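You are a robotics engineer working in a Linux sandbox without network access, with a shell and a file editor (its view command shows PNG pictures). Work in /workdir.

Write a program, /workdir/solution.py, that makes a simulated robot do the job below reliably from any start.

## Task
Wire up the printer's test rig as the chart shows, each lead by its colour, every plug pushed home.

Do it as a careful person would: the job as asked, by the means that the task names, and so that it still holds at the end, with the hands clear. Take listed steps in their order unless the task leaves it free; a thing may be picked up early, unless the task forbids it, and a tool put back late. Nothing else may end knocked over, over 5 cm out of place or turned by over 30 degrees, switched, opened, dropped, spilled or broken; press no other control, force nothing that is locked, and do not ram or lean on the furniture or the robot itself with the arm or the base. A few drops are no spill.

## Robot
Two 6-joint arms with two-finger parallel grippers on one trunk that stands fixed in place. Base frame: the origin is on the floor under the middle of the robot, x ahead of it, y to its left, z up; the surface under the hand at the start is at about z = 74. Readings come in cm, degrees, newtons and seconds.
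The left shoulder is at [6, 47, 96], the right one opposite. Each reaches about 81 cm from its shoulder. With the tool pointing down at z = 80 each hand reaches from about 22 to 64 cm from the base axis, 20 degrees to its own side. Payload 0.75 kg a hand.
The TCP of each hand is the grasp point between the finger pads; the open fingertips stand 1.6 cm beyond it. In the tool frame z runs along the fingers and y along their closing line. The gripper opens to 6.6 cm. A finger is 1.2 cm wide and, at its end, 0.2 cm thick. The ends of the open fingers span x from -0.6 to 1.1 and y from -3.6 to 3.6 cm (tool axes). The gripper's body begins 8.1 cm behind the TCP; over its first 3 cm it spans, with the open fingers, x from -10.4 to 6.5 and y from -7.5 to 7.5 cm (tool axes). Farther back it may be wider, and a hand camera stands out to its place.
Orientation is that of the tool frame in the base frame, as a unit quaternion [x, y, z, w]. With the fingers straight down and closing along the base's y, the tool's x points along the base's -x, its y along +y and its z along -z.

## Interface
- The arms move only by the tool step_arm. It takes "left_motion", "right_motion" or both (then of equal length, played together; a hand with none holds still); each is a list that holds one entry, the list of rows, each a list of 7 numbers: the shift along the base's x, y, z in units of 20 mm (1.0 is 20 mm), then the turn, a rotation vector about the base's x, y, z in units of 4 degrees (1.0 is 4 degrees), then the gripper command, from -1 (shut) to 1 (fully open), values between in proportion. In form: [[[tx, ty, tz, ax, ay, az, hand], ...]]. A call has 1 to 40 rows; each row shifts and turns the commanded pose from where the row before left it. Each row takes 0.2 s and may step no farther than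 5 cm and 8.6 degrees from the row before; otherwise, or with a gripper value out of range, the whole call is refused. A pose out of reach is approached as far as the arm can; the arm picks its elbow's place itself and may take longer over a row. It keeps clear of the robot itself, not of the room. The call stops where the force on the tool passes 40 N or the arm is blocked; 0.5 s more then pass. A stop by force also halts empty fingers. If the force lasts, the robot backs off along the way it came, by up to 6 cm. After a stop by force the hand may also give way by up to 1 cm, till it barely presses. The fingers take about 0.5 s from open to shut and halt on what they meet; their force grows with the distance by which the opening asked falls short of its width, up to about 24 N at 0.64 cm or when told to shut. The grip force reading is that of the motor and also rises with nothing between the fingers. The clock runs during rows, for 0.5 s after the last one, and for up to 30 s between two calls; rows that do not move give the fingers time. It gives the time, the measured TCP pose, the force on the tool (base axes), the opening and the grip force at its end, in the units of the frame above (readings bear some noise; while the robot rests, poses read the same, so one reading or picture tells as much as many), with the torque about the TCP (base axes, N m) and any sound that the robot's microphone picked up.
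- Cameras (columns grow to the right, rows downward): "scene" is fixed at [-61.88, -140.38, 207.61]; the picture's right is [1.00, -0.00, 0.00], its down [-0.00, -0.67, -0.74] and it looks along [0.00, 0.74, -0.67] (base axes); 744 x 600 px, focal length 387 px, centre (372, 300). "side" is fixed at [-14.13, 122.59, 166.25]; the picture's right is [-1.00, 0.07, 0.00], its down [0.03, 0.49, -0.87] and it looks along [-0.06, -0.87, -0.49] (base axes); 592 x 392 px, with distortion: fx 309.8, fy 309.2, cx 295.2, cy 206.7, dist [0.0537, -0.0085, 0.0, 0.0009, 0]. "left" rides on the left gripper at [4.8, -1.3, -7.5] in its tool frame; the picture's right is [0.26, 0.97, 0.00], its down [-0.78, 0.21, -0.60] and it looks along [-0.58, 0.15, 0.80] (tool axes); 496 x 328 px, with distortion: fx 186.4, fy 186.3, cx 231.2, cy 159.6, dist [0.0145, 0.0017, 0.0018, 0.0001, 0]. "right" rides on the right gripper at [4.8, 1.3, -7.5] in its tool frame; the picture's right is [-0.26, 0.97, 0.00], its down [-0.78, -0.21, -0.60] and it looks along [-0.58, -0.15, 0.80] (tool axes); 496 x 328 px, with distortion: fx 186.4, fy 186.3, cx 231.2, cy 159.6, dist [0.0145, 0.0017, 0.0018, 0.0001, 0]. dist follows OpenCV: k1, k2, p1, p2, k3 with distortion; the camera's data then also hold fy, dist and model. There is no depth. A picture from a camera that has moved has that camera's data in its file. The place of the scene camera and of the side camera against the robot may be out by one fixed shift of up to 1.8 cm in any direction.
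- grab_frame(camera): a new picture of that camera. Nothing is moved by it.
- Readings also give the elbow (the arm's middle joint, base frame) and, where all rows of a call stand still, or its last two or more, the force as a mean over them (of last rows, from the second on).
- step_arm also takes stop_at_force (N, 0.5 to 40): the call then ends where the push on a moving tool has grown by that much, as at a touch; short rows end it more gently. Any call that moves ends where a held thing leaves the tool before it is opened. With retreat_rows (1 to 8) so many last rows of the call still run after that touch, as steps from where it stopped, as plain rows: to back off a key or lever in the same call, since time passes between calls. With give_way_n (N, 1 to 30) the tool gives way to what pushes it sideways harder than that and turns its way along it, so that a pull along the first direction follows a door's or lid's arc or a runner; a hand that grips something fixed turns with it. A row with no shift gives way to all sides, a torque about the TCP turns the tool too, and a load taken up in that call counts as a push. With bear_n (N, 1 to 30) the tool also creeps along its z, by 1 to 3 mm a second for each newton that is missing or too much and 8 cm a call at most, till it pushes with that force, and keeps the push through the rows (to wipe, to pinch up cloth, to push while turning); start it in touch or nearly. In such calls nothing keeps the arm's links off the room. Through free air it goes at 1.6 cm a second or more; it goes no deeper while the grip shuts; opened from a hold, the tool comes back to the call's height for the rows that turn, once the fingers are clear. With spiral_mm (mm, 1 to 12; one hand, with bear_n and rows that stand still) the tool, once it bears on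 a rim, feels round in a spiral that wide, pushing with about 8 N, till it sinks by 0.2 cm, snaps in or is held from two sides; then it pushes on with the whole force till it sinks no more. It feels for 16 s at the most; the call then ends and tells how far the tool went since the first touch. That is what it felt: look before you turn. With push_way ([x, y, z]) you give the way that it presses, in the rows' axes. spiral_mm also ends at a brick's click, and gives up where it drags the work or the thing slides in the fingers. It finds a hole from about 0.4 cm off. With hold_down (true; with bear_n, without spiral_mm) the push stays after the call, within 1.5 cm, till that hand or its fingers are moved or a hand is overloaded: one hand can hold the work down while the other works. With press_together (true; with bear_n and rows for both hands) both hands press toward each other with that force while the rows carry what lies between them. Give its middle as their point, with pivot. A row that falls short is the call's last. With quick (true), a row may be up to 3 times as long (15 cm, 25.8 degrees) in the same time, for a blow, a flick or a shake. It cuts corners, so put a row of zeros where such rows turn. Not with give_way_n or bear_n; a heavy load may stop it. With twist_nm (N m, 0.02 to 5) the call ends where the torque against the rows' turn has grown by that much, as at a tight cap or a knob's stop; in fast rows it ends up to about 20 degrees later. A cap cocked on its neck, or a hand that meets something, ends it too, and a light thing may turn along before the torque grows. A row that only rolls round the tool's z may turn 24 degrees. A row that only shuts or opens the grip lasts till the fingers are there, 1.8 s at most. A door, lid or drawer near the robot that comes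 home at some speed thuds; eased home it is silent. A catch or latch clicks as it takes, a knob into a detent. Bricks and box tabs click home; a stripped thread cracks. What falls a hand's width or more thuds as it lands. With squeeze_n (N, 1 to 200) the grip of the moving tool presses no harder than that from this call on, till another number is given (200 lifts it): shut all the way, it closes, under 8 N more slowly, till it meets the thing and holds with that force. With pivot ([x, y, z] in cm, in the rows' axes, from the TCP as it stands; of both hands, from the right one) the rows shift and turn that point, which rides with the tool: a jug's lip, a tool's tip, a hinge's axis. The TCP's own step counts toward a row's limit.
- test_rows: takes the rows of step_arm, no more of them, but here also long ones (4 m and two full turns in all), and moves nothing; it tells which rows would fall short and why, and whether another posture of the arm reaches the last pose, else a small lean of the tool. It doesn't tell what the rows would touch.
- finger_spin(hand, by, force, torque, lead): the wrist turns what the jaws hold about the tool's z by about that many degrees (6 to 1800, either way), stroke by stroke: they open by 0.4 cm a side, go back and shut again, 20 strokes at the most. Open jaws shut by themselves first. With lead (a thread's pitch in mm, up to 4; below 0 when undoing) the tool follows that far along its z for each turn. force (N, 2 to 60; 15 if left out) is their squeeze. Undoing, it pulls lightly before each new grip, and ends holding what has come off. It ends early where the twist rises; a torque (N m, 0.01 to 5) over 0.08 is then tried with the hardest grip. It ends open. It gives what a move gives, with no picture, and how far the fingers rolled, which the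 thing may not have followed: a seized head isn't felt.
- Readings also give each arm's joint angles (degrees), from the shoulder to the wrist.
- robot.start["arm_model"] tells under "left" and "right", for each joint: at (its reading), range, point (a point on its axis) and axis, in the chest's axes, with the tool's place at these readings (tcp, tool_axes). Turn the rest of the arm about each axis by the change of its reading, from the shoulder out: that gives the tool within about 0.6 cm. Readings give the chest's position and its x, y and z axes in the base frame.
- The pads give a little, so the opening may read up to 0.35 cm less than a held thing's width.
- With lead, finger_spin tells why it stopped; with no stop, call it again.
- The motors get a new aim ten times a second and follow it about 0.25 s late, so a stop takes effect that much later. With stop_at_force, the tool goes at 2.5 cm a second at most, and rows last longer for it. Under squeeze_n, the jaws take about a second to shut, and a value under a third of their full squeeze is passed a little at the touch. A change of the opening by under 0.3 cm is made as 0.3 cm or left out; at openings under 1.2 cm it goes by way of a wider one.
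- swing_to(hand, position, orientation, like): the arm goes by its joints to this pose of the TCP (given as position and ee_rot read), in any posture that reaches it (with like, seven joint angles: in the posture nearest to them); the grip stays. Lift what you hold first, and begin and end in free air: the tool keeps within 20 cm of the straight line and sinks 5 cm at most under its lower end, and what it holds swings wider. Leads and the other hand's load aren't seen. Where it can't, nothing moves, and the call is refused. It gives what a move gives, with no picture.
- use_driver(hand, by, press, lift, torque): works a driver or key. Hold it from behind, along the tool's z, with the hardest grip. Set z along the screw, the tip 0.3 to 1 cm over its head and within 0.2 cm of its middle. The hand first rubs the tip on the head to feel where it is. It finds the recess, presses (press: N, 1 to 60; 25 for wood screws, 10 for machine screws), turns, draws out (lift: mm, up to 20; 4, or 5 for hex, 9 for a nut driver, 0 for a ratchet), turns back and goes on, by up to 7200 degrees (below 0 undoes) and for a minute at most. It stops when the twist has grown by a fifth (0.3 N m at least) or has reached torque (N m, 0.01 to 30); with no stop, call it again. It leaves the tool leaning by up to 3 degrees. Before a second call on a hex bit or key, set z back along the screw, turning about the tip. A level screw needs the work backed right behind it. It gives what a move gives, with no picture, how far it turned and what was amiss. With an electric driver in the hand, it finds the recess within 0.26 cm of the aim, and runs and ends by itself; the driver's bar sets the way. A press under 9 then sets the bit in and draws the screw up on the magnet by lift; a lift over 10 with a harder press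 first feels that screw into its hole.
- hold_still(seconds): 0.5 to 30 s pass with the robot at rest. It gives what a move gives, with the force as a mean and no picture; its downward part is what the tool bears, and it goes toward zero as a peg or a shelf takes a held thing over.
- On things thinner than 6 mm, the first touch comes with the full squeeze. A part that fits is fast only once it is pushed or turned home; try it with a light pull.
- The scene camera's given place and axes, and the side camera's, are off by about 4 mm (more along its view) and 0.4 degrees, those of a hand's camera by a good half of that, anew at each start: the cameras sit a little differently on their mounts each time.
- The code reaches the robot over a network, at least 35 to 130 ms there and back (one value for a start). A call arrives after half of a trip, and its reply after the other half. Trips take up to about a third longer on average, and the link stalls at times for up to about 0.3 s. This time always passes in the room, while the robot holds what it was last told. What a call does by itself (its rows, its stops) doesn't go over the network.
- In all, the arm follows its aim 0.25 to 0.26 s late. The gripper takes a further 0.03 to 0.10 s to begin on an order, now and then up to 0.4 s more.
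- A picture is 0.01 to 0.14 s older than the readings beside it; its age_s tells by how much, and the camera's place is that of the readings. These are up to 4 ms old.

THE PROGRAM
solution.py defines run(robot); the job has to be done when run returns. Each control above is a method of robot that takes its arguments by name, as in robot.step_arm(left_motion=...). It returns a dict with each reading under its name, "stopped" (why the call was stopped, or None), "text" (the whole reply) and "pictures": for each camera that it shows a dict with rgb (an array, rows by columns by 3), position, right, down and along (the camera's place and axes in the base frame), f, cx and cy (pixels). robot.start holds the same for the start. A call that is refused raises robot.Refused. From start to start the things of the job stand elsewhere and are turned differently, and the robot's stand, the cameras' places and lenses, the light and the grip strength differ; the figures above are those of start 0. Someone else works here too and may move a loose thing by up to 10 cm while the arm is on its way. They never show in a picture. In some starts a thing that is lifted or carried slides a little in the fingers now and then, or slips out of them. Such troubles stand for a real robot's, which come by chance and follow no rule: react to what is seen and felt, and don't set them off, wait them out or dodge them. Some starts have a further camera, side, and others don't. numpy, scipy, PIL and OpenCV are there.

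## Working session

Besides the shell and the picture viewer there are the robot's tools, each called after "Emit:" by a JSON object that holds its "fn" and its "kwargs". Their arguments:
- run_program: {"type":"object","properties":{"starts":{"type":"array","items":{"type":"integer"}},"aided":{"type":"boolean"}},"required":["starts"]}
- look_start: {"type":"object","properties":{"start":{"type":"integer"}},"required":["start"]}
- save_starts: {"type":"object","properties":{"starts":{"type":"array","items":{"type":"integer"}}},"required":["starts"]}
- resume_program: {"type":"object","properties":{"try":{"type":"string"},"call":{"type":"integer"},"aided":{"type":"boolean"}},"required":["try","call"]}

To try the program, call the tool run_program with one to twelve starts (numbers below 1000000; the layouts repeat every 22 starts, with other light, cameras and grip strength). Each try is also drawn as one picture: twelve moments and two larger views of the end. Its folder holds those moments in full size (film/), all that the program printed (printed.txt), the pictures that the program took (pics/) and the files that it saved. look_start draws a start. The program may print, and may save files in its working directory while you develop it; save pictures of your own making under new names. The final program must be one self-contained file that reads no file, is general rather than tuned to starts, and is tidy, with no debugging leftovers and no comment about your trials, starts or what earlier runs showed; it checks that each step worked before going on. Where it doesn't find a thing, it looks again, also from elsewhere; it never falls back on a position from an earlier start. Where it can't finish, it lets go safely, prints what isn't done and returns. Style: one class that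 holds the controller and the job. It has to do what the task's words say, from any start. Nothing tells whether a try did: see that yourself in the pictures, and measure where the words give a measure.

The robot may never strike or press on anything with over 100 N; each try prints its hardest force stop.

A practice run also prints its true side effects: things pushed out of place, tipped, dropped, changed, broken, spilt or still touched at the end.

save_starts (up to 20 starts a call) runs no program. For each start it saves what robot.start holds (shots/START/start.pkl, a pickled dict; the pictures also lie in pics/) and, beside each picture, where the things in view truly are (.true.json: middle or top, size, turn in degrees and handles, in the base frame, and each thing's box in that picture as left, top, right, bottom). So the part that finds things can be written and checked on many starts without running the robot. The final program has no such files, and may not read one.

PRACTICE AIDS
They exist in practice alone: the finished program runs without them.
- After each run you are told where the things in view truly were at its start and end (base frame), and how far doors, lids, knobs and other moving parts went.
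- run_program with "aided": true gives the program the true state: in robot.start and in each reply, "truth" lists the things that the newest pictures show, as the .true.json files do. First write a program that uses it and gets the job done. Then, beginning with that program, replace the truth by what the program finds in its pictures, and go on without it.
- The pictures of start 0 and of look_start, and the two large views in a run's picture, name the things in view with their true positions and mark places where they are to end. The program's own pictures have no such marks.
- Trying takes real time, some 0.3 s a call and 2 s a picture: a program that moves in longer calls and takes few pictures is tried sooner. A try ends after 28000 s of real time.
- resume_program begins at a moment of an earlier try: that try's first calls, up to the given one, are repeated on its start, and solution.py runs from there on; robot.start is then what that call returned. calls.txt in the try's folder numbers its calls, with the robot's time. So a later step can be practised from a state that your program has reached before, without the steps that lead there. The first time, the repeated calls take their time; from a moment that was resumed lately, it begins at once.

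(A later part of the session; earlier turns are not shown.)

```bash
cd /workdir; cat src/f_cls.py
```

```text
class Wiring:
    """Controls both arms and does the job. A step that fails raises RuntimeError."""

    def __init__(self, robot):
        self.robot, self.reading = robot, robot.start
        self.chest = pose(robot.start['chest position'], np.transpose(robot.start['chest axes']))
        self.arms = {}
        for index, hand in enumerate(SIDES):
            picture = robot.start['pictures'][hand]
            axes = np.transpose([picture[key] for key in ('right', 'down', 'along')])
            camera = pose(picture['position'], Rotation.from_matrix(axes).as_matrix())
            arm = self.arms[hand] = SimpleNamespace(
                model=robot.start['arm_model'][hand], gap=OPEN, held=None,
                camera=inverse(self.read_pose(hand)) @ camera,
                errors=4 + 24 * index + np.arange(24))
            arm.rest = self.joints(hand)
            self.reset_aim(hand)
        self.forget_rig()
        self.seated, self.plugs, self.maps, self.underpasses = set(), [], {}, []
        self.photo = np.zeros(MAP.shape, np.float32)
        self.failures, self.shifts, self.pushes, self.rescues = (Counter() for _ in range(4))
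        self.spots = {socket: [] for socket in SOCKETS}
        self.last_colour, self.random = None, np.random.default_rng(0)

    # ------------------------------------------------------------ where the hands are

    def forget_rig(self):
        """Reset the Kalman filter over the rig's place and the errors of both arms."""
        arm = np.r_[JOINT_ERROR, SHOULDER_ERROR, TOOL_ERROR, DRIFT]
        self.spread = np.diag(np.r_[4.0, 8.0, 0.4, 1.5 * DEG, arm, arm] ** 2)
        self.error = np.zeros(len(self.spread))

    def read_pose(self, hand):
        rotation = Rotation.from_quat(self.reading[hand + '_ee_rot']).as_matrix()
        return pose(self.reading[hand + '_position'], rotation)

    def joints(self, hand):
        angles = np.radians(self.reading[hand + '_joint angles'])[JOINTS]
        goal = inverse(self.chest) @ self.read_pose(hand)
        return solve_joints(partial(forward, self.arms[hand].model), goal, angles)[0]

    def estimate(self, hand, angles):
        """The tool's true pose in the rig frame, and how joints and filter state move it."""
        tool, jacobian = forward(self.arms[hand].model, angles)
        tool = moved(self.chest @ tool, -SEARCH_ORIGIN)
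        carried = np.eye(6)
        carried[:3, 3:] = np.cross(np.eye(3), tool[:3, 3]).T
        effect = np.zeros((6, len(self.error)))
        effect[:, :4] = carried[:, [0, 1, 2, 5]]
        effect[:, self.arms[hand].errors] = np.c_[
            jacobian, carried, np.kron(np.eye(2), tool[:3, :3]), np.eye(6)]
        return moved(tool, effect @ self.error), jacobian, effect

    def tool(self, hand):
        return self.estimate(hand, self.joints(hand))[0]

    def leeway(self, hand, *goals):
        """The degrees that the joints have to spare at the worst pose; below 0 if out of reach."""
        spare = 10.0
        for goal in goals:
            angles, solved = solve_joints(partial(self.estimate, hand), goal, self.arms[hand].rest)
            _, shoulder, elbow, forearm, wrist, roll = angles / DEG
            spare = min(spare, 66.5 - shoulder, elbow - 10, 168 - elbow, 75 - abs(forearm),
                        wrist - 14, 118 - wrist, 170 - abs(roll)) if solved else -1.0
            if goal[2, 3] < 12:
                tool = forward(self.arms[hand].model, angles)[0]
                spare = min(spare, 10 * (apply(tool, (0, 0, -9.5))[0] - 1.9 * abs(tool[0, 1]) - TRUNK))
            if spare < 0:
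                break
        return spare

    # ------------------------------------------------------------ moving

    def reset_aim(self, hand):
        """Take as the commanded pose the one under which the arm rests where it is."""
        arm, angles = self.arms[hand], self.joints(hand)
        arm.slack = np.zeros(6)
        command = angles + SAG * forward(arm.model, angles)[1][2]
        arm.aim = self.chest @ forward(arm.model, command)[0]

    def rows_to(self, hand, goal, speed=3.0):
        """Rows that take the commanded pose to a goal in the base frame."""
        arm = self.arms[hand]
        twist, arm.aim = twist_to(goal, arm.aim), goal
        count = 1 + int(max(np.linalg.norm(twist[:3]) / speed,
                            np.linalg.norm(twist[3:]) / (8 * DEG)))
        step = np.r_[twist[:3] / 2, twist[3:] / (4 * DEG)] / count
        return [[*step.tolist(), 2 * arm.gap / OPEN - 1]] * count

    def play(self, motions):
        """Run each hand's rows, and two more in which the hands come to rest."""
        length = max(map(len, motions.values())) + 2
        motions = {hand: rows + [[0.0] * 6 + rows[-1][6:]] * (length - len(rows))
                   for hand, rows in motions.items()}
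        for first in range(0, length, 40):
            self.reading = self.robot.step_arm(**{
                hand + '_motion': [rows[first:first + 40]] for hand, rows in motions.items()})
            if self.reading['stopped'] or 'out of reach' in self.reading['text']:
                for hand in motions:
                    self.reset_aim(hand)
                break

    def move(self, paths, speed=3.0, force=None):
        """Take each hand through its poses, allowing for the sag and friction of its joints.

        With a force (N), the hand may be in touch with something, and the joints are wound up
        so that the fingertips push toward the rig that hard.
        """
        motions, plans = {}, {}
        for hand, path in paths.items():
            arm, rows = self.arms[hand], []
            angles, slack = self.joints(hand), arm.slack
            for goal in path:
                before = angles, slack
                angles, solved = solve_joints(partial(self.estimate, hand), goal, angles)
                if not solved:
                    raise RuntimeError(f'a pose is out of the {hand} hand\'s reach')
                jacobian = forward(arm.model, angles)[1]
                slack = np.clip(slack + 6 * (angles - before[0]), -DEAD_BAND, DEAD_BAND)
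                command = angles + slack + SAG * jacobian[2]
                if force is not None:
                    wrench = np.r_[1, 0, 0, np.cross(goal[:3, 2] * 1.4, (1, 0, 0))] * force / 100
                    wind = jacobian.T @ wrench / STIFFNESS
                    command += wind * WIND_UP / max(abs(wind[0]), WIND_UP)
                rows += self.rows_to(hand, self.chest @ forward(arm.model, command)[0], speed)
            motions[hand], plans[hand] = rows, (self.read_pose(hand), *before, angles + slack)
        self.play(motions)
        for hand, (start, angles, slack, wanted) in plans.items():
            arm, now = self.arms[hand], self.joints(hand)
            arm.slack = np.clip(slack + 6 * (now - angles), -DEAD_BAND, DEAD_BAND)
            if force is None and not self.reading['stopped']:
                arm.aim = moved(arm.aim, 0.7 * forward(arm.model, now)[1] @ (now + arm.slack - wanted))
            travel = np.linalg.norm(twist_to(self.read_pose(hand), start) * (1, 1, 1, 15, 15, 15))
            keep, drift = np.exp(-travel / 12), arm.errors[-6:]
            self.error[drift] *= keep
            self.spread[drift] *= keep
            self.spread[:, drift] *= keep
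            self.spread[drift, drift] += (1 - keep ** 2) * DRIFT ** 2
        if self.reading['stopped'] and force is None:
            raise RuntimeError(f'a move was stopped ({self.reading["stopped"]})')

    def settle(self, hand, goal, tolerance, tries=3):
        """Move slowly to a pose, and again while the hand rests farther off than the tolerance."""
        for attempt in range(tries):
            self.move({hand: [goal]}, 1.0)
            error = twist_to(self.tool(hand), goal)[:3]
            if attempt and error[2] > 0.6:
                raise RuntimeError('the fingers came down on something')
            if (np.abs(error) < tolerance).all():
                break

    def set_gap(self, hand, gap):
        """Open or shut the fingers, and return the opening that they come to."""
        self.arms[hand].gap = gap
        self.play({hand: self.rows_to(hand, self.arms[hand].aim)})
        return self.reading[hand + '_finger_gap']

    # ------------------------------------------------------------ looking

    def snap(self, hand):
        picture = self.robot.grab_frame(camera=hand)['pictures'][hand]
        rgb = cv2.GaussianBlur(picture['rgb'].astype(np.float32), (0, 0), 0.7)
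        gap = self.reading[hand + '_finger_gap']
        hidden = cover(picture, inverse(self.arms[hand].camera), fingers(gap), 4)
        return SimpleNamespace(picture=picture, rgb=rgb, grey=rgb.mean(2), gap=gap, hidden=hidden,
                               maps=None)

    def look(self, hand, search=False):
        """Take a hand picture, and correct the hand's pose by the rig's edges in it."""
        view, camera = self.snap(hand), self.arms[hand].camera
        tool, _, effect = self.estimate(hand, self.joints(hand))
        spread = effect @ self.spread @ effect.T + np.diag((DRIFT / 4) ** 2)

        def place(twist):
            return inverse(moved(tool, twist) @ camera)

        plugs = [at_socket(socket) for socket in self.seated]
        if self.arms[hand].held is not None:
            plugs.append(tool @ self.arms[hand].held)
        bare = SimpleNamespace(picture=view.picture, hidden=view.hidden | cover(
            view.picture, place(np.zeros(6)),
            [apply(plug, part) for plug in plugs for part in (BODY, SLEEVE, TIPS['tall'])], 2))
        guesses = rig_guesses(view, place, spread) if search else [np.zeros(6)]
        fit = max((fit_edges(view.picture, view.grey, place, partial(rig_edges, bare), spread,
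                             (6, 5, 4, 3, 2, 2), guess) for guess in guesses),
                  key=lambda fit: fit.share ** 2 * fit.count)
        view.fixed = fit.share > 0.88 and fit.count > 90 if search else (
            fit.share > 0.6 and fit.count > 20)
        if view.fixed:
            gain = self.spread @ effect.T @ np.linalg.inv(spread)
            self.error += gain @ fit.twist
            self.spread -= gain @ (spread - fit.spread) @ gain.T
            tool = moved(tool, fit.twist)
        view.fit, view.tool = fit, tool
        view.eye, view.to_camera = (tool @ camera)[:3, 3], inverse(tool @ camera)
        return view

    def calibrate_cameras(self):
        """Find how each camera sits on its hand, from the open fingers against the bench."""
        twists = {hand: [] for hand in SIDES}
        for y in (14, 19, 24, 29, 22, 16):
            self.move({hand: [hand_pose((-16, y * side, 15), -10 * DEG)]
                       for hand, side in SIDES.items()})
            for hand, arm in self.arms.items():
                fit = fit_mount(self.snap(hand), arm.camera)
                if fit.share > 0.75:
                    twists[hand].append(fit.twist)
            if min(map(len, twists.values())) >= 3:
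                break
        for hand, arm in self.arms.items():
            if twists[hand]:
                arm.camera = moved(arm.camera, np.median(twists[hand], 0))

    def find_rig(self):
        """Search until both hands have seen the rig and have confirmed it from nearer by."""
        for x, y, z in ((-14, 0, 20), (-16, 7, 22), (-16, -7, 22), (-10, 3, 17), (-20, 0, 26)):
            self.forget_rig()
            self.move({hand: [hand_pose((x, y + 15 * side, z), 22 * DEG)]
                       for hand, side in SIDES.items()})
            lost = [hand for hand in SIDES if not self.look(hand, search=True).fixed]
            if len(lost) == 2 or not all(self.look(hand, search=True).fixed for hand in lost):
                continue
            self.move({hand: [self.station(hand, -11, 19, 12, 15)] for hand in SIDES})
            if all(self.look(hand).fit.share > 0.8 for hand in SIDES):
                return
        self.forget_rig()
        raise RuntimeError('the rig is nowhere to be seen')

    def station(self, hand, x, y, z, pitch_degrees):
        """A pose on the hand's own side, with y counted from between the rig and the robot."""
        poses = [hand_pose((x, out * SIDES[hand] + self.error[1] / 2, z), pitch_degrees * DEG)
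                 for out in np.linspace(y, 20, 12)]
        return next((tool for tool in poses if self.leeway(hand, tool) > 1), poses[-1])
```

```bash
cd /workdir; sed -n 1,330p src/g_job.py
```

```text
    # ------------------------------------------------------------ taking stock

    def free_sockets(self, colour):
        return [socket for socket in CHART[colour] if socket not in self.seated]

    def seated_plugs(self):
        return [SimpleNamespace(colour=colour, socket=socket, pose=at_socket(socket), score=1.0)
                for colour, socket in ENDS if socket in self.seated]

    def loose_ends(self, colour):
        return [plug.pose for plug in self.plugs if plug.colour == colour]

    def finished_leads(self):
        return [colour for colour in CHART if not self.free_sockets(colour)]

    def survey(self, *further_sweeps):
        """Look where the loose plugs and the cables lie, and which sockets are full."""
        views = []
        for x, ys, z, pitch in (*further_sweeps, FRONT):
            for pair in zip(ys, ys[::-1]):
                self.move({hand: [self.station(hand, x, y, z, pitch)]
                           for hand, y in zip(SIDES, pair)})
                views += [self.look(hand) for hand in SIDES]
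        found = self.check_sockets(views[-6:])
        self.maps = {colour: np.zeros(MAP.shape[:2], np.float32) for colour in CHART}
        for width in (np.inf, 20, 13, 6.5):  # the nearest view has the last word
            for view in views:
                self.update_maps(view, np.abs(MAP[..., 1] - view.eye[1]) < width)
        for view in views:
            maps = colour_maps(view) if self.finished_leads() else view.maps
            for colour in filter(self.free_sockets, CHART):
                found += find_plugs(view, colour, maps)
        # Beyond the rig's ends lie other small parts, so only a clear sighting counts there.
        found = [plug for plug in found
                 if plug.score > (0.45 if abs(plug.pose[1, 3]) < 35 else 0.68)]
        self.plugs = []
        for colour in CHART:
            self.assign_sockets([plug for plug in found if plug.colour == colour],
                                self.free_sockets(colour))

    def update_maps(self, view, area):
        """Take over what a view shows of an area of the bench."""
        view.maps = view.maps or colour_maps(view, self.finished_leads())
        for colour, shows in view.maps.items():
            np.copyto(self.maps[colour], shows, where=area & (shows != 0))
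        seen = area & (view.maps['red'] != 0)
        self.photo[seen] = from_above(view, np.log(view.rgb + 8), 0.6, None)[seen]

    def check_sockets(self, views):
        """Strike off the sockets whose plugs are not home, and return those that need a push."""
        found = []
        for colour, socket in ENDS:
            home = at_socket(socket)
            nearest = sorted(views, key=lambda view: abs(view.eye[1] - home[1, 3]))[:2]
            fit = max((fit_plug(view, colour, moved(home, (-out, 0, 0)), SEATED, (3, 2, 2))
                       for view in nearest for out in (0, 0.6)), key=lambda fit: fit.count)
            there = fit.share > 0.7 and fit.count > 14
            if fit.share < 0.33 or (there and HOME - fit.pose[0, 3] > 0.35):
                self.seated.discard(socket)
            if there and socket not in self.seated:
                found.append(SimpleNamespace(colour=colour, pose=fit.pose, score=1.0))
        return found

    def assign_sockets(self, found, sockets):
        """Keep the best sightings of one lead's plugs; the left plug gets the left socket."""
        plugs = []
        for plug in sorted(found, key=lambda plug: -plug.score):
            taken = [other.pose for other in plugs] + [at_socket(name) for name in self.seated]
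            if len(plugs) < len(sockets) and all(apart(plug.pose, other) > 1.5 for other in taken):
                plugs.append(plug)
        left = sum(plug.pose[:3, 1] for plug in plugs)
        for plug, socket in zip(sorted(plugs, key=lambda plug: -plug.pose[:3, 3] @ left), sockets):
            plug.socket = socket
            self.plugs.append(plug)

    def hindrance(self, colour, place, length=0):
        """How much lies on a place to grip or where the fingers must go; 0 if it is free."""
        own, others = self.maps[colour], foreign(self.maps, colour)
        result = 3 * clutter(others, place, (-1.2, 1.4), (-1.4, 1.4))
        beside = np.array([0.7 if length else 1.3, 1.6])
        result += (1.5 if length else 0.3) * sum(
            clutter(own, place, (-0.8, 0.5), beside * side) for side in (1, -1))
        if length == 0 and colour != 'black':  # a black cable may only show as a gap in the plug
            result += 1.5 * clutter(-own, place, (-0.8, 0.8), (-0.5, 0.5))
        return result

    # ------------------------------------------------------------ planning

    def tries(self, socket):
        return self.shifts[socket] + self.failures[socket]

    def other_end(self, plug, loose):
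        """The pose of the lead's other plug: where it lies if it is loose, else in its socket."""
        socket, = set(CHART[plug.colour]) - {plug.socket}
        return next((other.pose for other in loose if other.socket == socket), at_socket(socket))

    def riders(self, colour):
        """The leads that lie on top of one and are to end far from it."""
        return {upper for lower, upper, _ in self.underpasses
                if lower == colour and parting(lower, upper) > 15}

    def choose_plug(self):
        """The plug to handle next, and the run of a cable for which it must make way, if any.

        The order is the one in which the cables come to lie least on plugs that are still
        loose, no lead tows another one away, and none waits long with one end in.
        """
        plugs = {plug.socket: plug for plug in self.plugs}

        @cache
        def outcome(socket, partner_loose):
            partner = self.other_end(plugs[socket], self.plugs if partner_loose else [])
            path = cable_path(at_socket(socket), partner)
            buried = {name: burial(path[:10] if other.pose is partner else path, other.pose)
                      for name, other in plugs.items() if name != socket}
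            return path, buried, crossing(plugs[socket], SOCKETS[socket][0], partner)

        @cache
        def cost(socket, loose):
            colour, rest = plugs[socket].colour, loose - {socket}
            _, buried, twist = outcome(socket, loose >= set(CHART[colour]))
            covered = sum(min(buried[name], 1.2) for name in rest)
            waiting = sum(len(rest & set(CHART[other])) == 1 for other in CHART if other != colour)
            towed = sum(bool(rest & set(CHART[upper])) for upper in self.riders(colour))
            later = min((cost(name, rest) for name in rest), default=0)
            return twist + covered + 0.7 * waiting + 3 * towed + 0.9 * later

        def first_cost(plug):
            unseen_ends = set(self.free_sockets(plug.colour)) - set(plugs)
            doubt = 3 * len(unseen_ends) + 4 * max(0.7 - plug.score, 0)
            trouble = (min(3 * self.hindrance(plug.colour, plug.pose), 1.0)
                       + 0.7 * self.failures[plug.socket])
            urgency = (9 * in_socket(plug) + 0.6 * (plug.colour == self.last_colour)
                       + np.interp(plug.pose[0, 3], (-7, -3), (0, 0.5))
                       - 0.1 * list(CHART).index(plug.colour))
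            return cost(plug.socket, frozenset(plugs)) + doubt + trouble - urgency

        plug = min(self.plugs, key=first_cost)
        self.last_colour = plug.colour
        path, buried, _ = outcome(plug.socket, True)
        for name in sorted(buried, key=buried.get, reverse=True):
            pinned = any(map(self.free_sockets, self.riders(plugs[name].colour)))
            if buried[name] > 1.0 and self.tries(name) < 3 and not pinned:
                return plugs[name], path
        return plug, None

    def choose_blocker(self, plug):
        """The seated plug whose cable is most in the way of a loose plug, if one is."""
        def obstruction(other):
            path = cable_path(other.pose, self.other_end(other, self.plugs))
            return burial(path[:15], plug.pose)

        return max((other for other in self.seated_plugs() if obstruction(other) > 0.3),
                   key=obstruction, default=None)

    def ways_in(self, socket):
        """The hands and pitches with which a socket can be served, and their leeway."""
        poses = at_socket(socket), moved(at_socket(socket, -3), (0, 0, HIGH - SOCKET_HEIGHT))
        ways = {(hand, pitch): self.leeway(hand, *(grip_pose(plug, pitch) for plug in poses))
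                for hand, pitch in product(SIDES, PITCHES)}
        enough = min(3.0, max(ways.values()) - 0.5)
        return {way: spare for way, spare in ways.items() if spare > max(enough, 0)}

    def obstacles(self, plug):
        """Points that fingers on a plug must not touch, should not touch, and may brush."""
        seated = [at_socket(socket) for socket in self.seated - {plug.socket}]
        loose = [other.pose for other in self.plugs if other is not plug]
        hard = np.vstack([RIG_EDGES[:, :3]] + [apply(other, SEATED_CLOUD) for other in seated])
        soft = np.vstack([hard] + [apply(other, CABLE_CLOUD) for other in seated]
                         + [apply(other, PLUG_CLOUD) for other in loose])
        loops = np.any([self.maps[colour] > 0.5 for colour in self.finished_leads()], 0)
        return hard, soft, np.dstack([MAP[..., :2], HANGING])[loops & (MAP[..., 0] < -3)][::5]

    def choose_grip(self, plug, ways, hands=SIDES):
        """The best way to take hold of a plug; after failures, other ways get their turn.

        A free grip has the plug's body with nothing on it, so that it can be lifted. A direct
        one serves the socket as well. With any other grip the plug can only be dragged.
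        """
        hard, soft, loops = self.obstacles(plug)
        options, others = [], foreign(self.maps, plug.colour)
        places = {0: plug.pose} if in_socket(plug) else handles(plug.pose, self.maps[plug.colour])
        for length, place in places.items():
            hindrance = 0 if in_socket(plug) else self.hindrance(plug.colour, place, length)
            free = length == 0 and hindrance < FREE * (1 + self.shifts[plug.socket] // 3)
            gap = 2.0 if length else 2.4 if clutter(others, place, (-1.5, 1.5), (-2.2, 2.2)) else 2.8
            for hand, (rank, pitch), skew in product(hands, enumerate((*PITCHES, *STEEP)), SKEWS):
                tool, direct = grip_pose(place, pitch, skew), free and (hand, pitch) in ways
                cost = (0.05 * rank + 4 * abs(skew) + 0.15 * length + 5 * hindrance
                        + 5 * max(0.1 - clearance(tool, gap, soft), 0)
                        + 2 * max(-clearance(tool, gap, loops), 0)
                        - 2 * direct - 0.02 * ways.get((hand, pitch), 0)
                        + min(self.failures[plug.socket], 3) * self.random.random())
                if clearance(tool, gap, hard) > 0.2:
                    options.append((cost, SimpleNamespace(
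                        hand=hand, pitch=pitch, skew=skew, length=length, gap=gap, tool=tool,
                        free=free, direct=direct)))

        def strain(grip):
            spare = self.leeway(grip.hand, grip.tool, raised(grip.tool, 7.5))
            return np.inf if spare < 0 else 0.03 * (10 - spare)

        return cheapest(options, strain, f'the {plug.colour} plug cannot be got at')

    def choose_spot(self, plug, grip, ways, avoid):
        """A clear place to lay the held plug, if possible one from which it can be plugged in."""
        partner, others = self.other_end(plug, self.plugs), foreign(self.maps, plug.colour)
        rivals = [other.pose for other in self.plugs if other.colour != plug.colour]
        to_tool, options = inverse(self.arms[grip.hand].held), []
        least = np.interp(self.shifts[plug.socket], (2, 6), (2.8, 6.0))
        # The lead's leg swings about the bend in its middle.
        bend = apply(plug.pose if plug.pose[0, 0] > -0.3 else partner, (-17, 0, 0))
        for x, y in product(np.arange(-17, -5, 1.5), plug.pose[1, 3] + np.arange(-21, 22, 1.5)):
            leg = np.array([x, y]) - bend[:2]
            spot = lying((x, y), np.clip(0.75 * np.arctan2(leg[1], leg[0]), -0.8, 0.8))
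            if apart(spot, plug.pose) < least or apart(spot, partner) < 3.5 or abs(y) > 34.5:
                continue
            path = cable_path(spot, partner)
            way = max(apart(spot, plug.pose), apart(spot @ to_tool, grip.tool))
            crowding = (25 * clutter(others, spot, (-2.5, 2.5), (-2.2, 2.2))
                        + 3 * clutter(self.maps[plug.colour], spot, (-2.5, 2.5), (-2, 2))
                        + sum(burial(path, rival) / 2 + 3 * (apart(spot, rival) < 4)
                              for rival in rivals))
            tension = (0.25 * max(17 - np.hypot(*leg), 0) + crossing(plug, y, partner) / 2
                       + 0.3 * max(apart(spot, partner) - 28, 0))
            tried = sum(np.exp(-(apart(spot, old) / 3) ** 2) for old in self.spots[plug.socket])
            cost = crowding + tension + 3 * tried + (0.06 if grip.free else 0.6) * way
            if not grip.free:
                cost += 40 * swept(others, grip.tool, spot @ to_tool)
            if avoid is not None:
                cost += 4 * burial(avoid, spot) + 1.5 * len(meetings(avoid[:, :2], path[:15, :2]))
            options.append((cost, spot))

        def strain(spot):
            """A penalty if the plug may spring back out of the reach of a direct grip."""
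            if self.leeway(grip.hand, spot @ to_tool) < 0:
                return np.inf
            side = np.sign(spot[1, 3] - plug.pose[1, 3])
            for penalty, spring in ((8, 0.0), (3, 0.5), (1, 1.0)) if grip.free else ():
                rest = moved(spot, spring * np.array([1.0, -3 * side, 0, 0, 0, 0.5 * side]))
                if all(self.leeway(hand, grip_pose(rest, pitch)) < 0.5 for hand, pitch in ways):
                    return penalty
            return 0

        return cheapest(options, strain, f'there is no place to lay the {plug.colour} plug')

    # ------------------------------------------------------------ handling plugs

    def hover(self, hand, tool):
        """Take a picture from just above a grip, with the other hand out of the way."""
        other, = set(SIDES) - {hand}
        self.arms[hand].gap = 3.6
        self.move({other: [self.station(other, -17, 33, 15, 5)],
                   hand: [raised(tool, 7.5), raised(tool, 5.5)]})
        return self.look(hand)

    def inspect(self, plug, grip):
        """Measure a plug's pose from close by, and map anew what lies around it."""
        view = self.hover(grip.hand, grip.tool)
        self.update_maps(view, np.linalg.norm(MAP - plug.pose[:3, 3], axis=2) < 6)
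        guesses = [plug.pose] + [
            seen.pose for seen in find_plugs(view, plug.colour, colour_maps(view))
            if apart(seen.pose, plug.pose) < 1.4 and seen.score > 0.5]
        # A black plug and its shadow together look like a tilted plug.
        wide = TILTED if plug.colour != 'black' or self.failures[plug.socket] % 2 else RESTING
        fit = max((fit_either(view, plug.colour, guess, RESTING, wide) for guess in guesses),
                  key=lambda fit: fit.count)
        if fit.share > 0.45 and fit.count > 15:
            plug.pose, plug.spread = fit.pose, fit.spread
        elif grip.length or (self.failures[plug.socket] and clutter(
                self.maps[plug.colour], plug.pose, (-3.0, 1.2), (-0.5, 0.5)) > 0.15):
            plug.spread = RESTING
        else:
            raise RuntimeError(f'the {plug.colour} plug is not where it was seen')

    def pick_up(self, plug, grip):
        """Close the fingers on a plug after a last look at it, and return the width held."""
        hand, arm = grip.hand, self.arms[grip.hand]
        arm.gap = 3.2
        self.move({hand: [raised(grip.tool, 5.5), raised(grip.tool, 2.4)]}, 1.5)
        fit = fit_plug(self.look(hand), plug.colour, plug.pose, plug.spread + np.diag(DRIFT ** 2))
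        if fit.share > 0.6 and not grip.length:
            plug.pose, grip.tool = fit.pose, grip_pose(fit.pose, grip.pitch, grip.skew)
        arm.gap = grip.gap
        self.settle(hand, raised(grip.tool, 1.5), (0.25, 0.2, 0.3))
        self.settle(hand, grip.tool, (0.2, 0.2, 0.12), 2)
        held = inverse(self.tool(hand)) @ plug.pose
        width = self.set_gap(hand, 0.0)
        if width < (EMPTY if grip.length else 0.9):
            raise RuntimeError(f'the fingers missed the {plug.colour} plug')
        arm.held = arm.taken = held if grip.length else gripped(held)
        if grip.free and not in_socket(plug):  # draw the tip out from under what lies on it
            covered = clutter(foreign(self.maps, plug.colour), plug.pose, (1.2, 3.0), (-1, 1))
            self.lead(hand, [plug.pose @ pose((-2.2 if covered > 0.05 else -0.7, 0, 0.3))])
        return width

    def holding(self, hand, *plugs):
        """The tool poses that put the held plug at these poses."""
        return [plug @ inverse(self.arms[hand].held) for plug in plugs]

    def lead(self, hand, poses):
        """Take the held plug through some poses, and yield if its lead pulls back."""
        tools = self.holding(hand, *poses)
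        tools = [tool for tool in tools if self.leeway(hand, tool) >= 0] or [self.tool(hand)]
        self.move({hand: tools}, 2.0)
        if self.reading[hand + '_finger_gap'] < EMPTY:
            raise RuntimeError('a plug has slipped from the fingers')
        lag = (self.tool(hand) - tools[-1])[:2, 3]
        if np.hypot(*lag) > 1.15:
            self.move({hand: [moved(self.tool(hand), (*lag / np.hypot(*lag), 0))]}, 2.0)
            raise RuntimeError('a lead is caught')

    def carry(self, hand, goal, height):
        """Draw the held plug back from the rig, take it across at a height and on to a pose."""
        start = self.tool(hand) @ self.arms[hand].held
        start = moved(start, (min(-5 - start[0, 3], 0), 0, 0.3))
        first, last = (moved(frame, (0, 0, height - frame[2, 3])) for frame in (start, goal))
        count = 1 + int(apart(first, last) / 6)
        legs = [[start, first]] + [[moved(first, twist_to(last, first) * (leg + 1) / count)]
                                   for leg in range(count)]
        legs[-1].append(goal)
        for leg in legs:
            self.lead(hand, leg)

    def check_held(self, hand, colour):
        """Measure anew how the plug sits in the fingers, in which it may have slid."""
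        arm, view = self.arms[hand], self.look(hand)
        parts = fingers(view.gap)
        if colour != 'black':  # only the finger on the camera's side hides a bright plug
```

```bash
cd /workdir; sed -n 331,800p src/g_job.py; cat src/z_run.py
```

```text
            parts = [part for part in parts if part[0, 1] * arm.camera[1, 3] > 0]
        view.hidden = cover(view.picture, inverse(arm.camera), parts, 2)
        fit = fit_either(view, colour, view.tool @ arm.taken, HELD, SLIPPED)
        if fit.share > 0.5:
            arm.held = inverse(view.tool) @ fit.pose
        if fit.share <= 0.5 or fit.twist[2] < -0.4 or abs(fit.twist[4]) > 14 * DEG:
            raise RuntimeError(f'the {colour} plug does not sit right in the fingers')

    def plug_in(self, hand, plug):
        """Line the held plug up in ever smaller steps and push it home."""
        mouth = at_socket(plug.socket, 0)
        if not in_socket(plug):
            self.carry(hand, moved(mouth, (-2.6, 0, 0)), HIGH)
        elif self.push_home(hand, mouth):
            return
        for attempt, offset in enumerate(AIMS):
            aim = moved(mouth, (0, *offset))
            for gap in (1.7, 1.1, 0.65, 0.3):
                self.move({hand: self.holding(hand, moved(aim, (-gap, 0, 0)))}, 1.0)
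                if gap > 1.0:
                    self.check_held(hand, plug.colour)
            lined_up = np.abs(self.tip(hand, aim)[1:]).max() < 0.15 + 0.05 * attempt
            if lined_up and self.push_home(hand, aim):
                return
        raise RuntimeError(f'the {plug.colour} plug does not go into {plug.socket}')

    def tip(self, hand, mouth):
        """Where the held plug's tip is, counted from where it would enter the socket."""
        return ((self.tool(hand) @ self.arms[hand].held - mouth) @ (2.2, 0, 0, 1))[:3]

    def slide(self, hand, mouth, newtons, wiggle=()):
        """Push or pull the held plug along a socket, giving way to it. Return if it clicked."""
        tip = self.tip(hand, mouth)
        depth = min(max(tip[0], 0) + 0.3 * np.sign(newtons), HOME - mouth[0, 3] + 0.05)
        goal = moved(mouth, (depth, *tip[1:] * (tip[0] > 0)))
        tools = self.holding(hand, goal, *(moved(goal, shift) for shift in wiggle))
        self.move({hand: tools}, 0.5, newtons)
        return 'snap' in str(self.reading.get('heard'))

    def push_home(self, hand, mouth):
        """Push ever harder until the plug clicks home, or draw it out again. Return which."""
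        for newtons in (1, 5, 9, 13, 17, 21, 25):
            if self.slide(hand, mouth, newtons, WIGGLE if newtons > 15 else ()):
                self.slide(hand, mouth, max(newtons + 3, 15))
                self.slide(hand, mouth, 0)
                return True
            if newtons > 5 and self.tip(hand, mouth)[0] < 0.14 + 0.008 * newtons:
                break
        if self.draw_out(hand, mouth, 6):
            return False
        self.slide(hand, mouth, 17, WIGGLE)  # it holds, so it had clicked in before
        self.slide(hand, mouth, 0)
        return True

    def draw_out(self, hand, mouth, hardest):
        """Pull the held plug from a socket with up to so many newtons. Return if it came."""
        for newtons in range(0, hardest + 1, 2):
            self.slide(hand, mouth, -newtons, WIGGLE if newtons > 3 else ())
            if self.tip(hand, mouth)[0] < 0.3:
                self.move({hand: self.holding(hand, moved(mouth, (-2.4, 0, 0)))}, 1.0, 0.0)
                return True
        return False

    def lay_down(self, hand, spot, height):
        self.carry(hand, moved(spot, (0, 0, 0.8)), height)
        self.move({hand: self.holding(hand, moved(spot, (0, 0, 0.35)))}, 1.0)

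    def roll_over(self, hand, plug):
        """Lean a plug that stands on its narrow side so far that it settles flat."""
        away = np.sign((plug.pose - self.other_end(plug, self.plugs))[:3, 3] @ plug.pose[:3, 1])
        spot = lying(plug.pose[:3, 3], np.clip(heading(plug.pose), -0.3, 0.3))
        sides = (away, -away)[::-1 if self.shifts[plug.socket] % 2 else 1]
        for roll, side in product((48 * DEG, 30 * DEG, 0), sides):
            tools = self.holding(hand, *(spot @ pose((-1, 3 * away, z), turn('X', -side * angle))
                                         for z, angle in ((2.0, 0), (2.0, roll), (1.6, roll))))
            if self.leeway(hand, *tools) >= 0:
                self.shifts[plug.socket] += 1
                self.move({hand: tools}, 1.0)
                return
        raise RuntimeError(f'the {plug.colour} plug lies on its side')

    def let_go(self, hand):
        """Open just enough, draw the fingers up, and open them wide when they are clear."""
        arm = self.arms[hand]
        if arm.gap < 2.4:
            self.set_gap(hand, 2.4)
        arm.held, tool = None, self.tool(hand)
        tool = raised(tool, np.clip(6.5 - tool[2, 3], 0, 5))
        self.move({hand: [tool]}, 1.5, 0.0)
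        arm.gap = OPEN
        self.move({hand: [moved(tool, (-1, 0, max(12 - tool[2, 3], 0)))]}, 1.5, 0.0)

    # ------------------------------------------------------------ untangling

    def lanes(self, colour):
        """The best strips of bench for a whole lead, clear and near its sockets, with costs."""
        others, options = foreign(self.maps, colour), []
        rivals = [plug.pose[:3, 3] for plug in self.plugs if plug.colour != colour]
        for x, y, yaw in product((-7.5, -10), range(-30, 31), np.arange(-0.6, 0.61, 0.15)):
            lane = lying((x, y), yaw)
            outside = (np.abs(apply(inverse(lane), rivals)[:, :2] + (8, 0)) - (11, 2.5)).max(1)
            cost = (15 * clutter(others, lane, (-20, 3), (-4, 4))
                    + 30 * clutter(others, lane, (-4, 3), (-5, 5))
                    + np.interp(outside, (1.5, 4), (3, 0)).sum()
                    + 0.8 * abs(yaw) + 0.1 * abs(y - destination(colour)))
            if abs(apply(lane, (-19, 0, 0))[1]) < 32:
                options.append((cost, lane))
        return sorted(options, key=lambda entry: entry[0])[:80]

    def choose_bend(self, paths, hooks, chance):
        """The lead to lift out, a grip near its middle and far from what lies on it, and a lane."""
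        options, lanes = [], {colour: self.lanes(colour) for colour in hooks}
        for colour in sorted(hooks):
            path, others = paths[colour], foreign(self.maps, colour)
            for offset, way, hand in product(range(-5, 6), (1, -1), SIDES):
                index = len(path) // 2 + offset
                along = way * (path[index + 2] - path[index - 2])
                place = lying(path[index], np.arctan2(along[1], along[0]))
                cost = (0.1 * abs(offset) + 0.05 * abs(heading(place)) - 2 * hooks[colour]
                        + 10 * clutter(others, place, (-0.9, 0.9), (-1.3, 1.3))
                        - 4 * clutter(self.maps[colour], place, (-1, 1), (-0.1, 0.1))
                        + sum(3 * np.exp(-abs(index - at) / 10)
                              for lower, _, at in self.underpasses if lower == colour)
                        + chance * self.random.random())
                if place[0, 3] > BENCH_EDGE:
                    options.append((cost, SimpleNamespace(
                        colour=colour, hand=hand, tool=grip_pose(place, 0))))

        def lane_cost(grip):
            start = hairpin(*self.loose_ends(grip.colour))
            held = inverse(start) @ grip.tool
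            grip.up = [start @ pose((x, 0, z)) @ held for x, z in HOIST]
            if self.leeway(grip.hand, grip.tool, *grip.up) < 1:
                return np.inf
            # A lead that is held off its middle hangs turned and to one side.
            askew = np.arctan(held[0, 0] / held[1, 0])
            squared = np.array([0, -8 * np.sin(askew), 0, 0, 0, askew])
            down = [moved(held, squared * min(z / 19, 1) + (x, 0, z, 0, 0, 0)) for x, z in LOWER]
            for cost, lane in lanes[grip.colour]:
                grip.down = [lane @ tool for tool in down]
                if self.leeway(grip.hand, *grip.down) > 1:
                    return 0.3 * cost
            return np.inf

        return cheapest(options, lane_cost, 'the hooked leads cannot be got at')

    def lift_out(self, grip):
        """Hoist a lead by its middle, so that all else slides off its ends, and lay it down."""
        hand = grip.hand
        try:
            self.hover(hand, grip.tool)
            self.arms[hand].gap = 2.4
            self.settle(hand, moved(grip.tool, (0, 0, 1.5)), (0.25, 0.25, 0.3))
            self.move({hand: [moved(grip.tool, (0, 0, -0.45))]}, 1.0, 0.0)
            if self.set_gap(hand, 0.0) < EMPTY:
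                raise RuntimeError(f'the fingers missed the {grip.colour} lead')
            self.move({hand: grip.up}, 1.0)
            if self.reading[hand + '_finger_gap'] < EMPTY:
                raise RuntimeError(f'the {grip.colour} lead has slipped from the fingers')
            self.move({hand: grip.down}, 0.7)
        finally:
            self.let_go(hand)

    def untangle(self):
        """Part the leads that are hooked into each other and belong in different places."""
        for attempt in range(5):
            self.survey(BENDS)
            paths = {colour: trace(self.maps[colour], *ends) for colour in CHART
                     if len(ends := self.loose_ends(colour)) == 2}
            self.underpasses = underpasses(self.photo, paths)
            pairs = Counter((lower, upper) for lower, upper, _ in self.underpasses)
            hooks = Counter(pair[0] for pair in pairs if pair[::-1] in pairs
                            and parting(*pair) * (pairs[pair] + pairs[pair[::-1]]) > 30)
            if not hooks or attempt == 4:
                return
            try:
                self.lift_out(self.choose_bend(paths, hooks, 0.5 * attempt))
            except RuntimeError as trouble:
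                self.note(trouble)

    # ------------------------------------------------------------ the job

    def take_step(self, plug, avoid):
        """Plug one plug in, or else lay it where it is free and can be gripped for that."""
        ways = self.ways_in(plug.socket)
        grip = self.choose_grip(plug, ways)
        hand = grip.hand
        try:
            self.inspect(plug, grip)
            grip = self.choose_grip(plug, ways, [hand])
            width = self.pick_up(plug, grip)
            grip.free &= width < 1.68
            try:
                if grip.free and width < 1.33:
                    self.roll_over(hand, plug)
                    return
                if grip.free and grip.direct and avoid is None:
                    self.plug_in(hand, plug)
                    self.seated.add(plug.socket)
                    return
            except RuntimeError as trouble:
                self.note(trouble, plug)
            self.shifts[plug.socket] += 1
            if in_socket(plug) and avoid is not None:
                self.seated.discard(plug.socket)
                if not self.draw_out(hand, at_socket(plug.socket, 0), 20):
                    raise RuntimeError(f'the {plug.colour} plug does not come out again')
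            if self.reading[hand + '_finger_gap'] > EMPTY:
                spot = self.choose_spot(plug, grip, ways, avoid)
                self.spots[plug.socket].append(spot)
                self.lay_down(hand, spot, HIGH if grip.free else LOW)
        finally:
            self.let_go(hand)

    def find_proud_plug(self):
        """Look closely at each plug in its socket, and return the first that is not home."""
        for plug in sorted(self.seated_plugs(), key=lambda plug: plug.pose[1, 3]):
            ways = self.ways_in(plug.socket)
            hand, pitch = max(ways, key=ways.get)
            view = self.hover(hand, raised(grip_pose(plug.pose, pitch), 1.5))
            fit = fit_plug(view, plug.colour, plug.pose, SEATED)
            tolerance = 0.12 + 0.05 * min(self.pushes[plug.socket], 2)
            if fit.share < 0.4 or HOME - fit.pose[0, 3] > tolerance:
                self.pushes[plug.socket] += 1
                self.seated.remove(plug.socket)
                plug.pose = fit.pose
                return plug
        return None

    def note(self, trouble, plug=None):
        print(f'Setback: {trouble}.')
        if plug:
            self.failures[plug.socket] += 1

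    def next_step(self):
        """Take stock. Return the plug to handle, if any, and what to lay it clear of, if so."""
        try:
            self.survey()
        except RuntimeError as trouble:
            self.note(trouble)
            self.stand_clear()
            self.survey()
        if len(self.seated) == len(ENDS):
            return self.find_proud_plug(), None
        if len(self.plugs) + len(self.seated) < len(ENDS) and all(
                self.failures[plug.socket] > 1 for plug in self.plugs):
            self.survey(*OUTSKIRTS)
        if not self.plugs:  # a hidden plug is drawn into the open by the lead's other end
            return next((plug for plug in self.seated_plugs() if self.free_sockets(plug.colour)
                         and self.tries(plug.socket) < 7), None), APPROACH
        plug, avoid = self.choose_plug()
        stuck = self.tries(plug.socket) > 6 + 4 * self.rescues[plug.socket]
        if stuck and (blocker := self.choose_blocker(plug)):
            self.rescues[plug.socket] += 1
            return blocker, cable_path(plug.pose, self.other_end(plug, self.plugs))
        return plug, avoid

    def wire_up(self):
        """Handle one plug after another until all are seen to be home."""
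        for _ in range(ROUNDS):
            plug, avoid = self.next_step()
            if plug is None:
                return
            try:
                self.take_step(plug, avoid)
            except RuntimeError as trouble:
                self.note(trouble, plug)
        self.survey()

    def stand_clear(self):
        self.move({hand: [self.station(hand, -17, 25, 18, 5)] for hand in SIDES})

    def run(self):
        try:
            self.calibrate_cameras()
            self.find_rig()
            self.untangle()
            self.wire_up()
            self.stand_clear()
        except (RuntimeError, self.robot.Refused) as trouble:
            print(f'Stopped: {trouble}.')
        for colour in CHART:
            for socket in self.free_sockets(colour):
                print(f'Not done: the {colour} lead is not plugged into {socket}.')
        if len(self.seated) == len(ENDS):
            print('All leads are plugged in.')


def run(robot):
    Wiring(robot).run()
```

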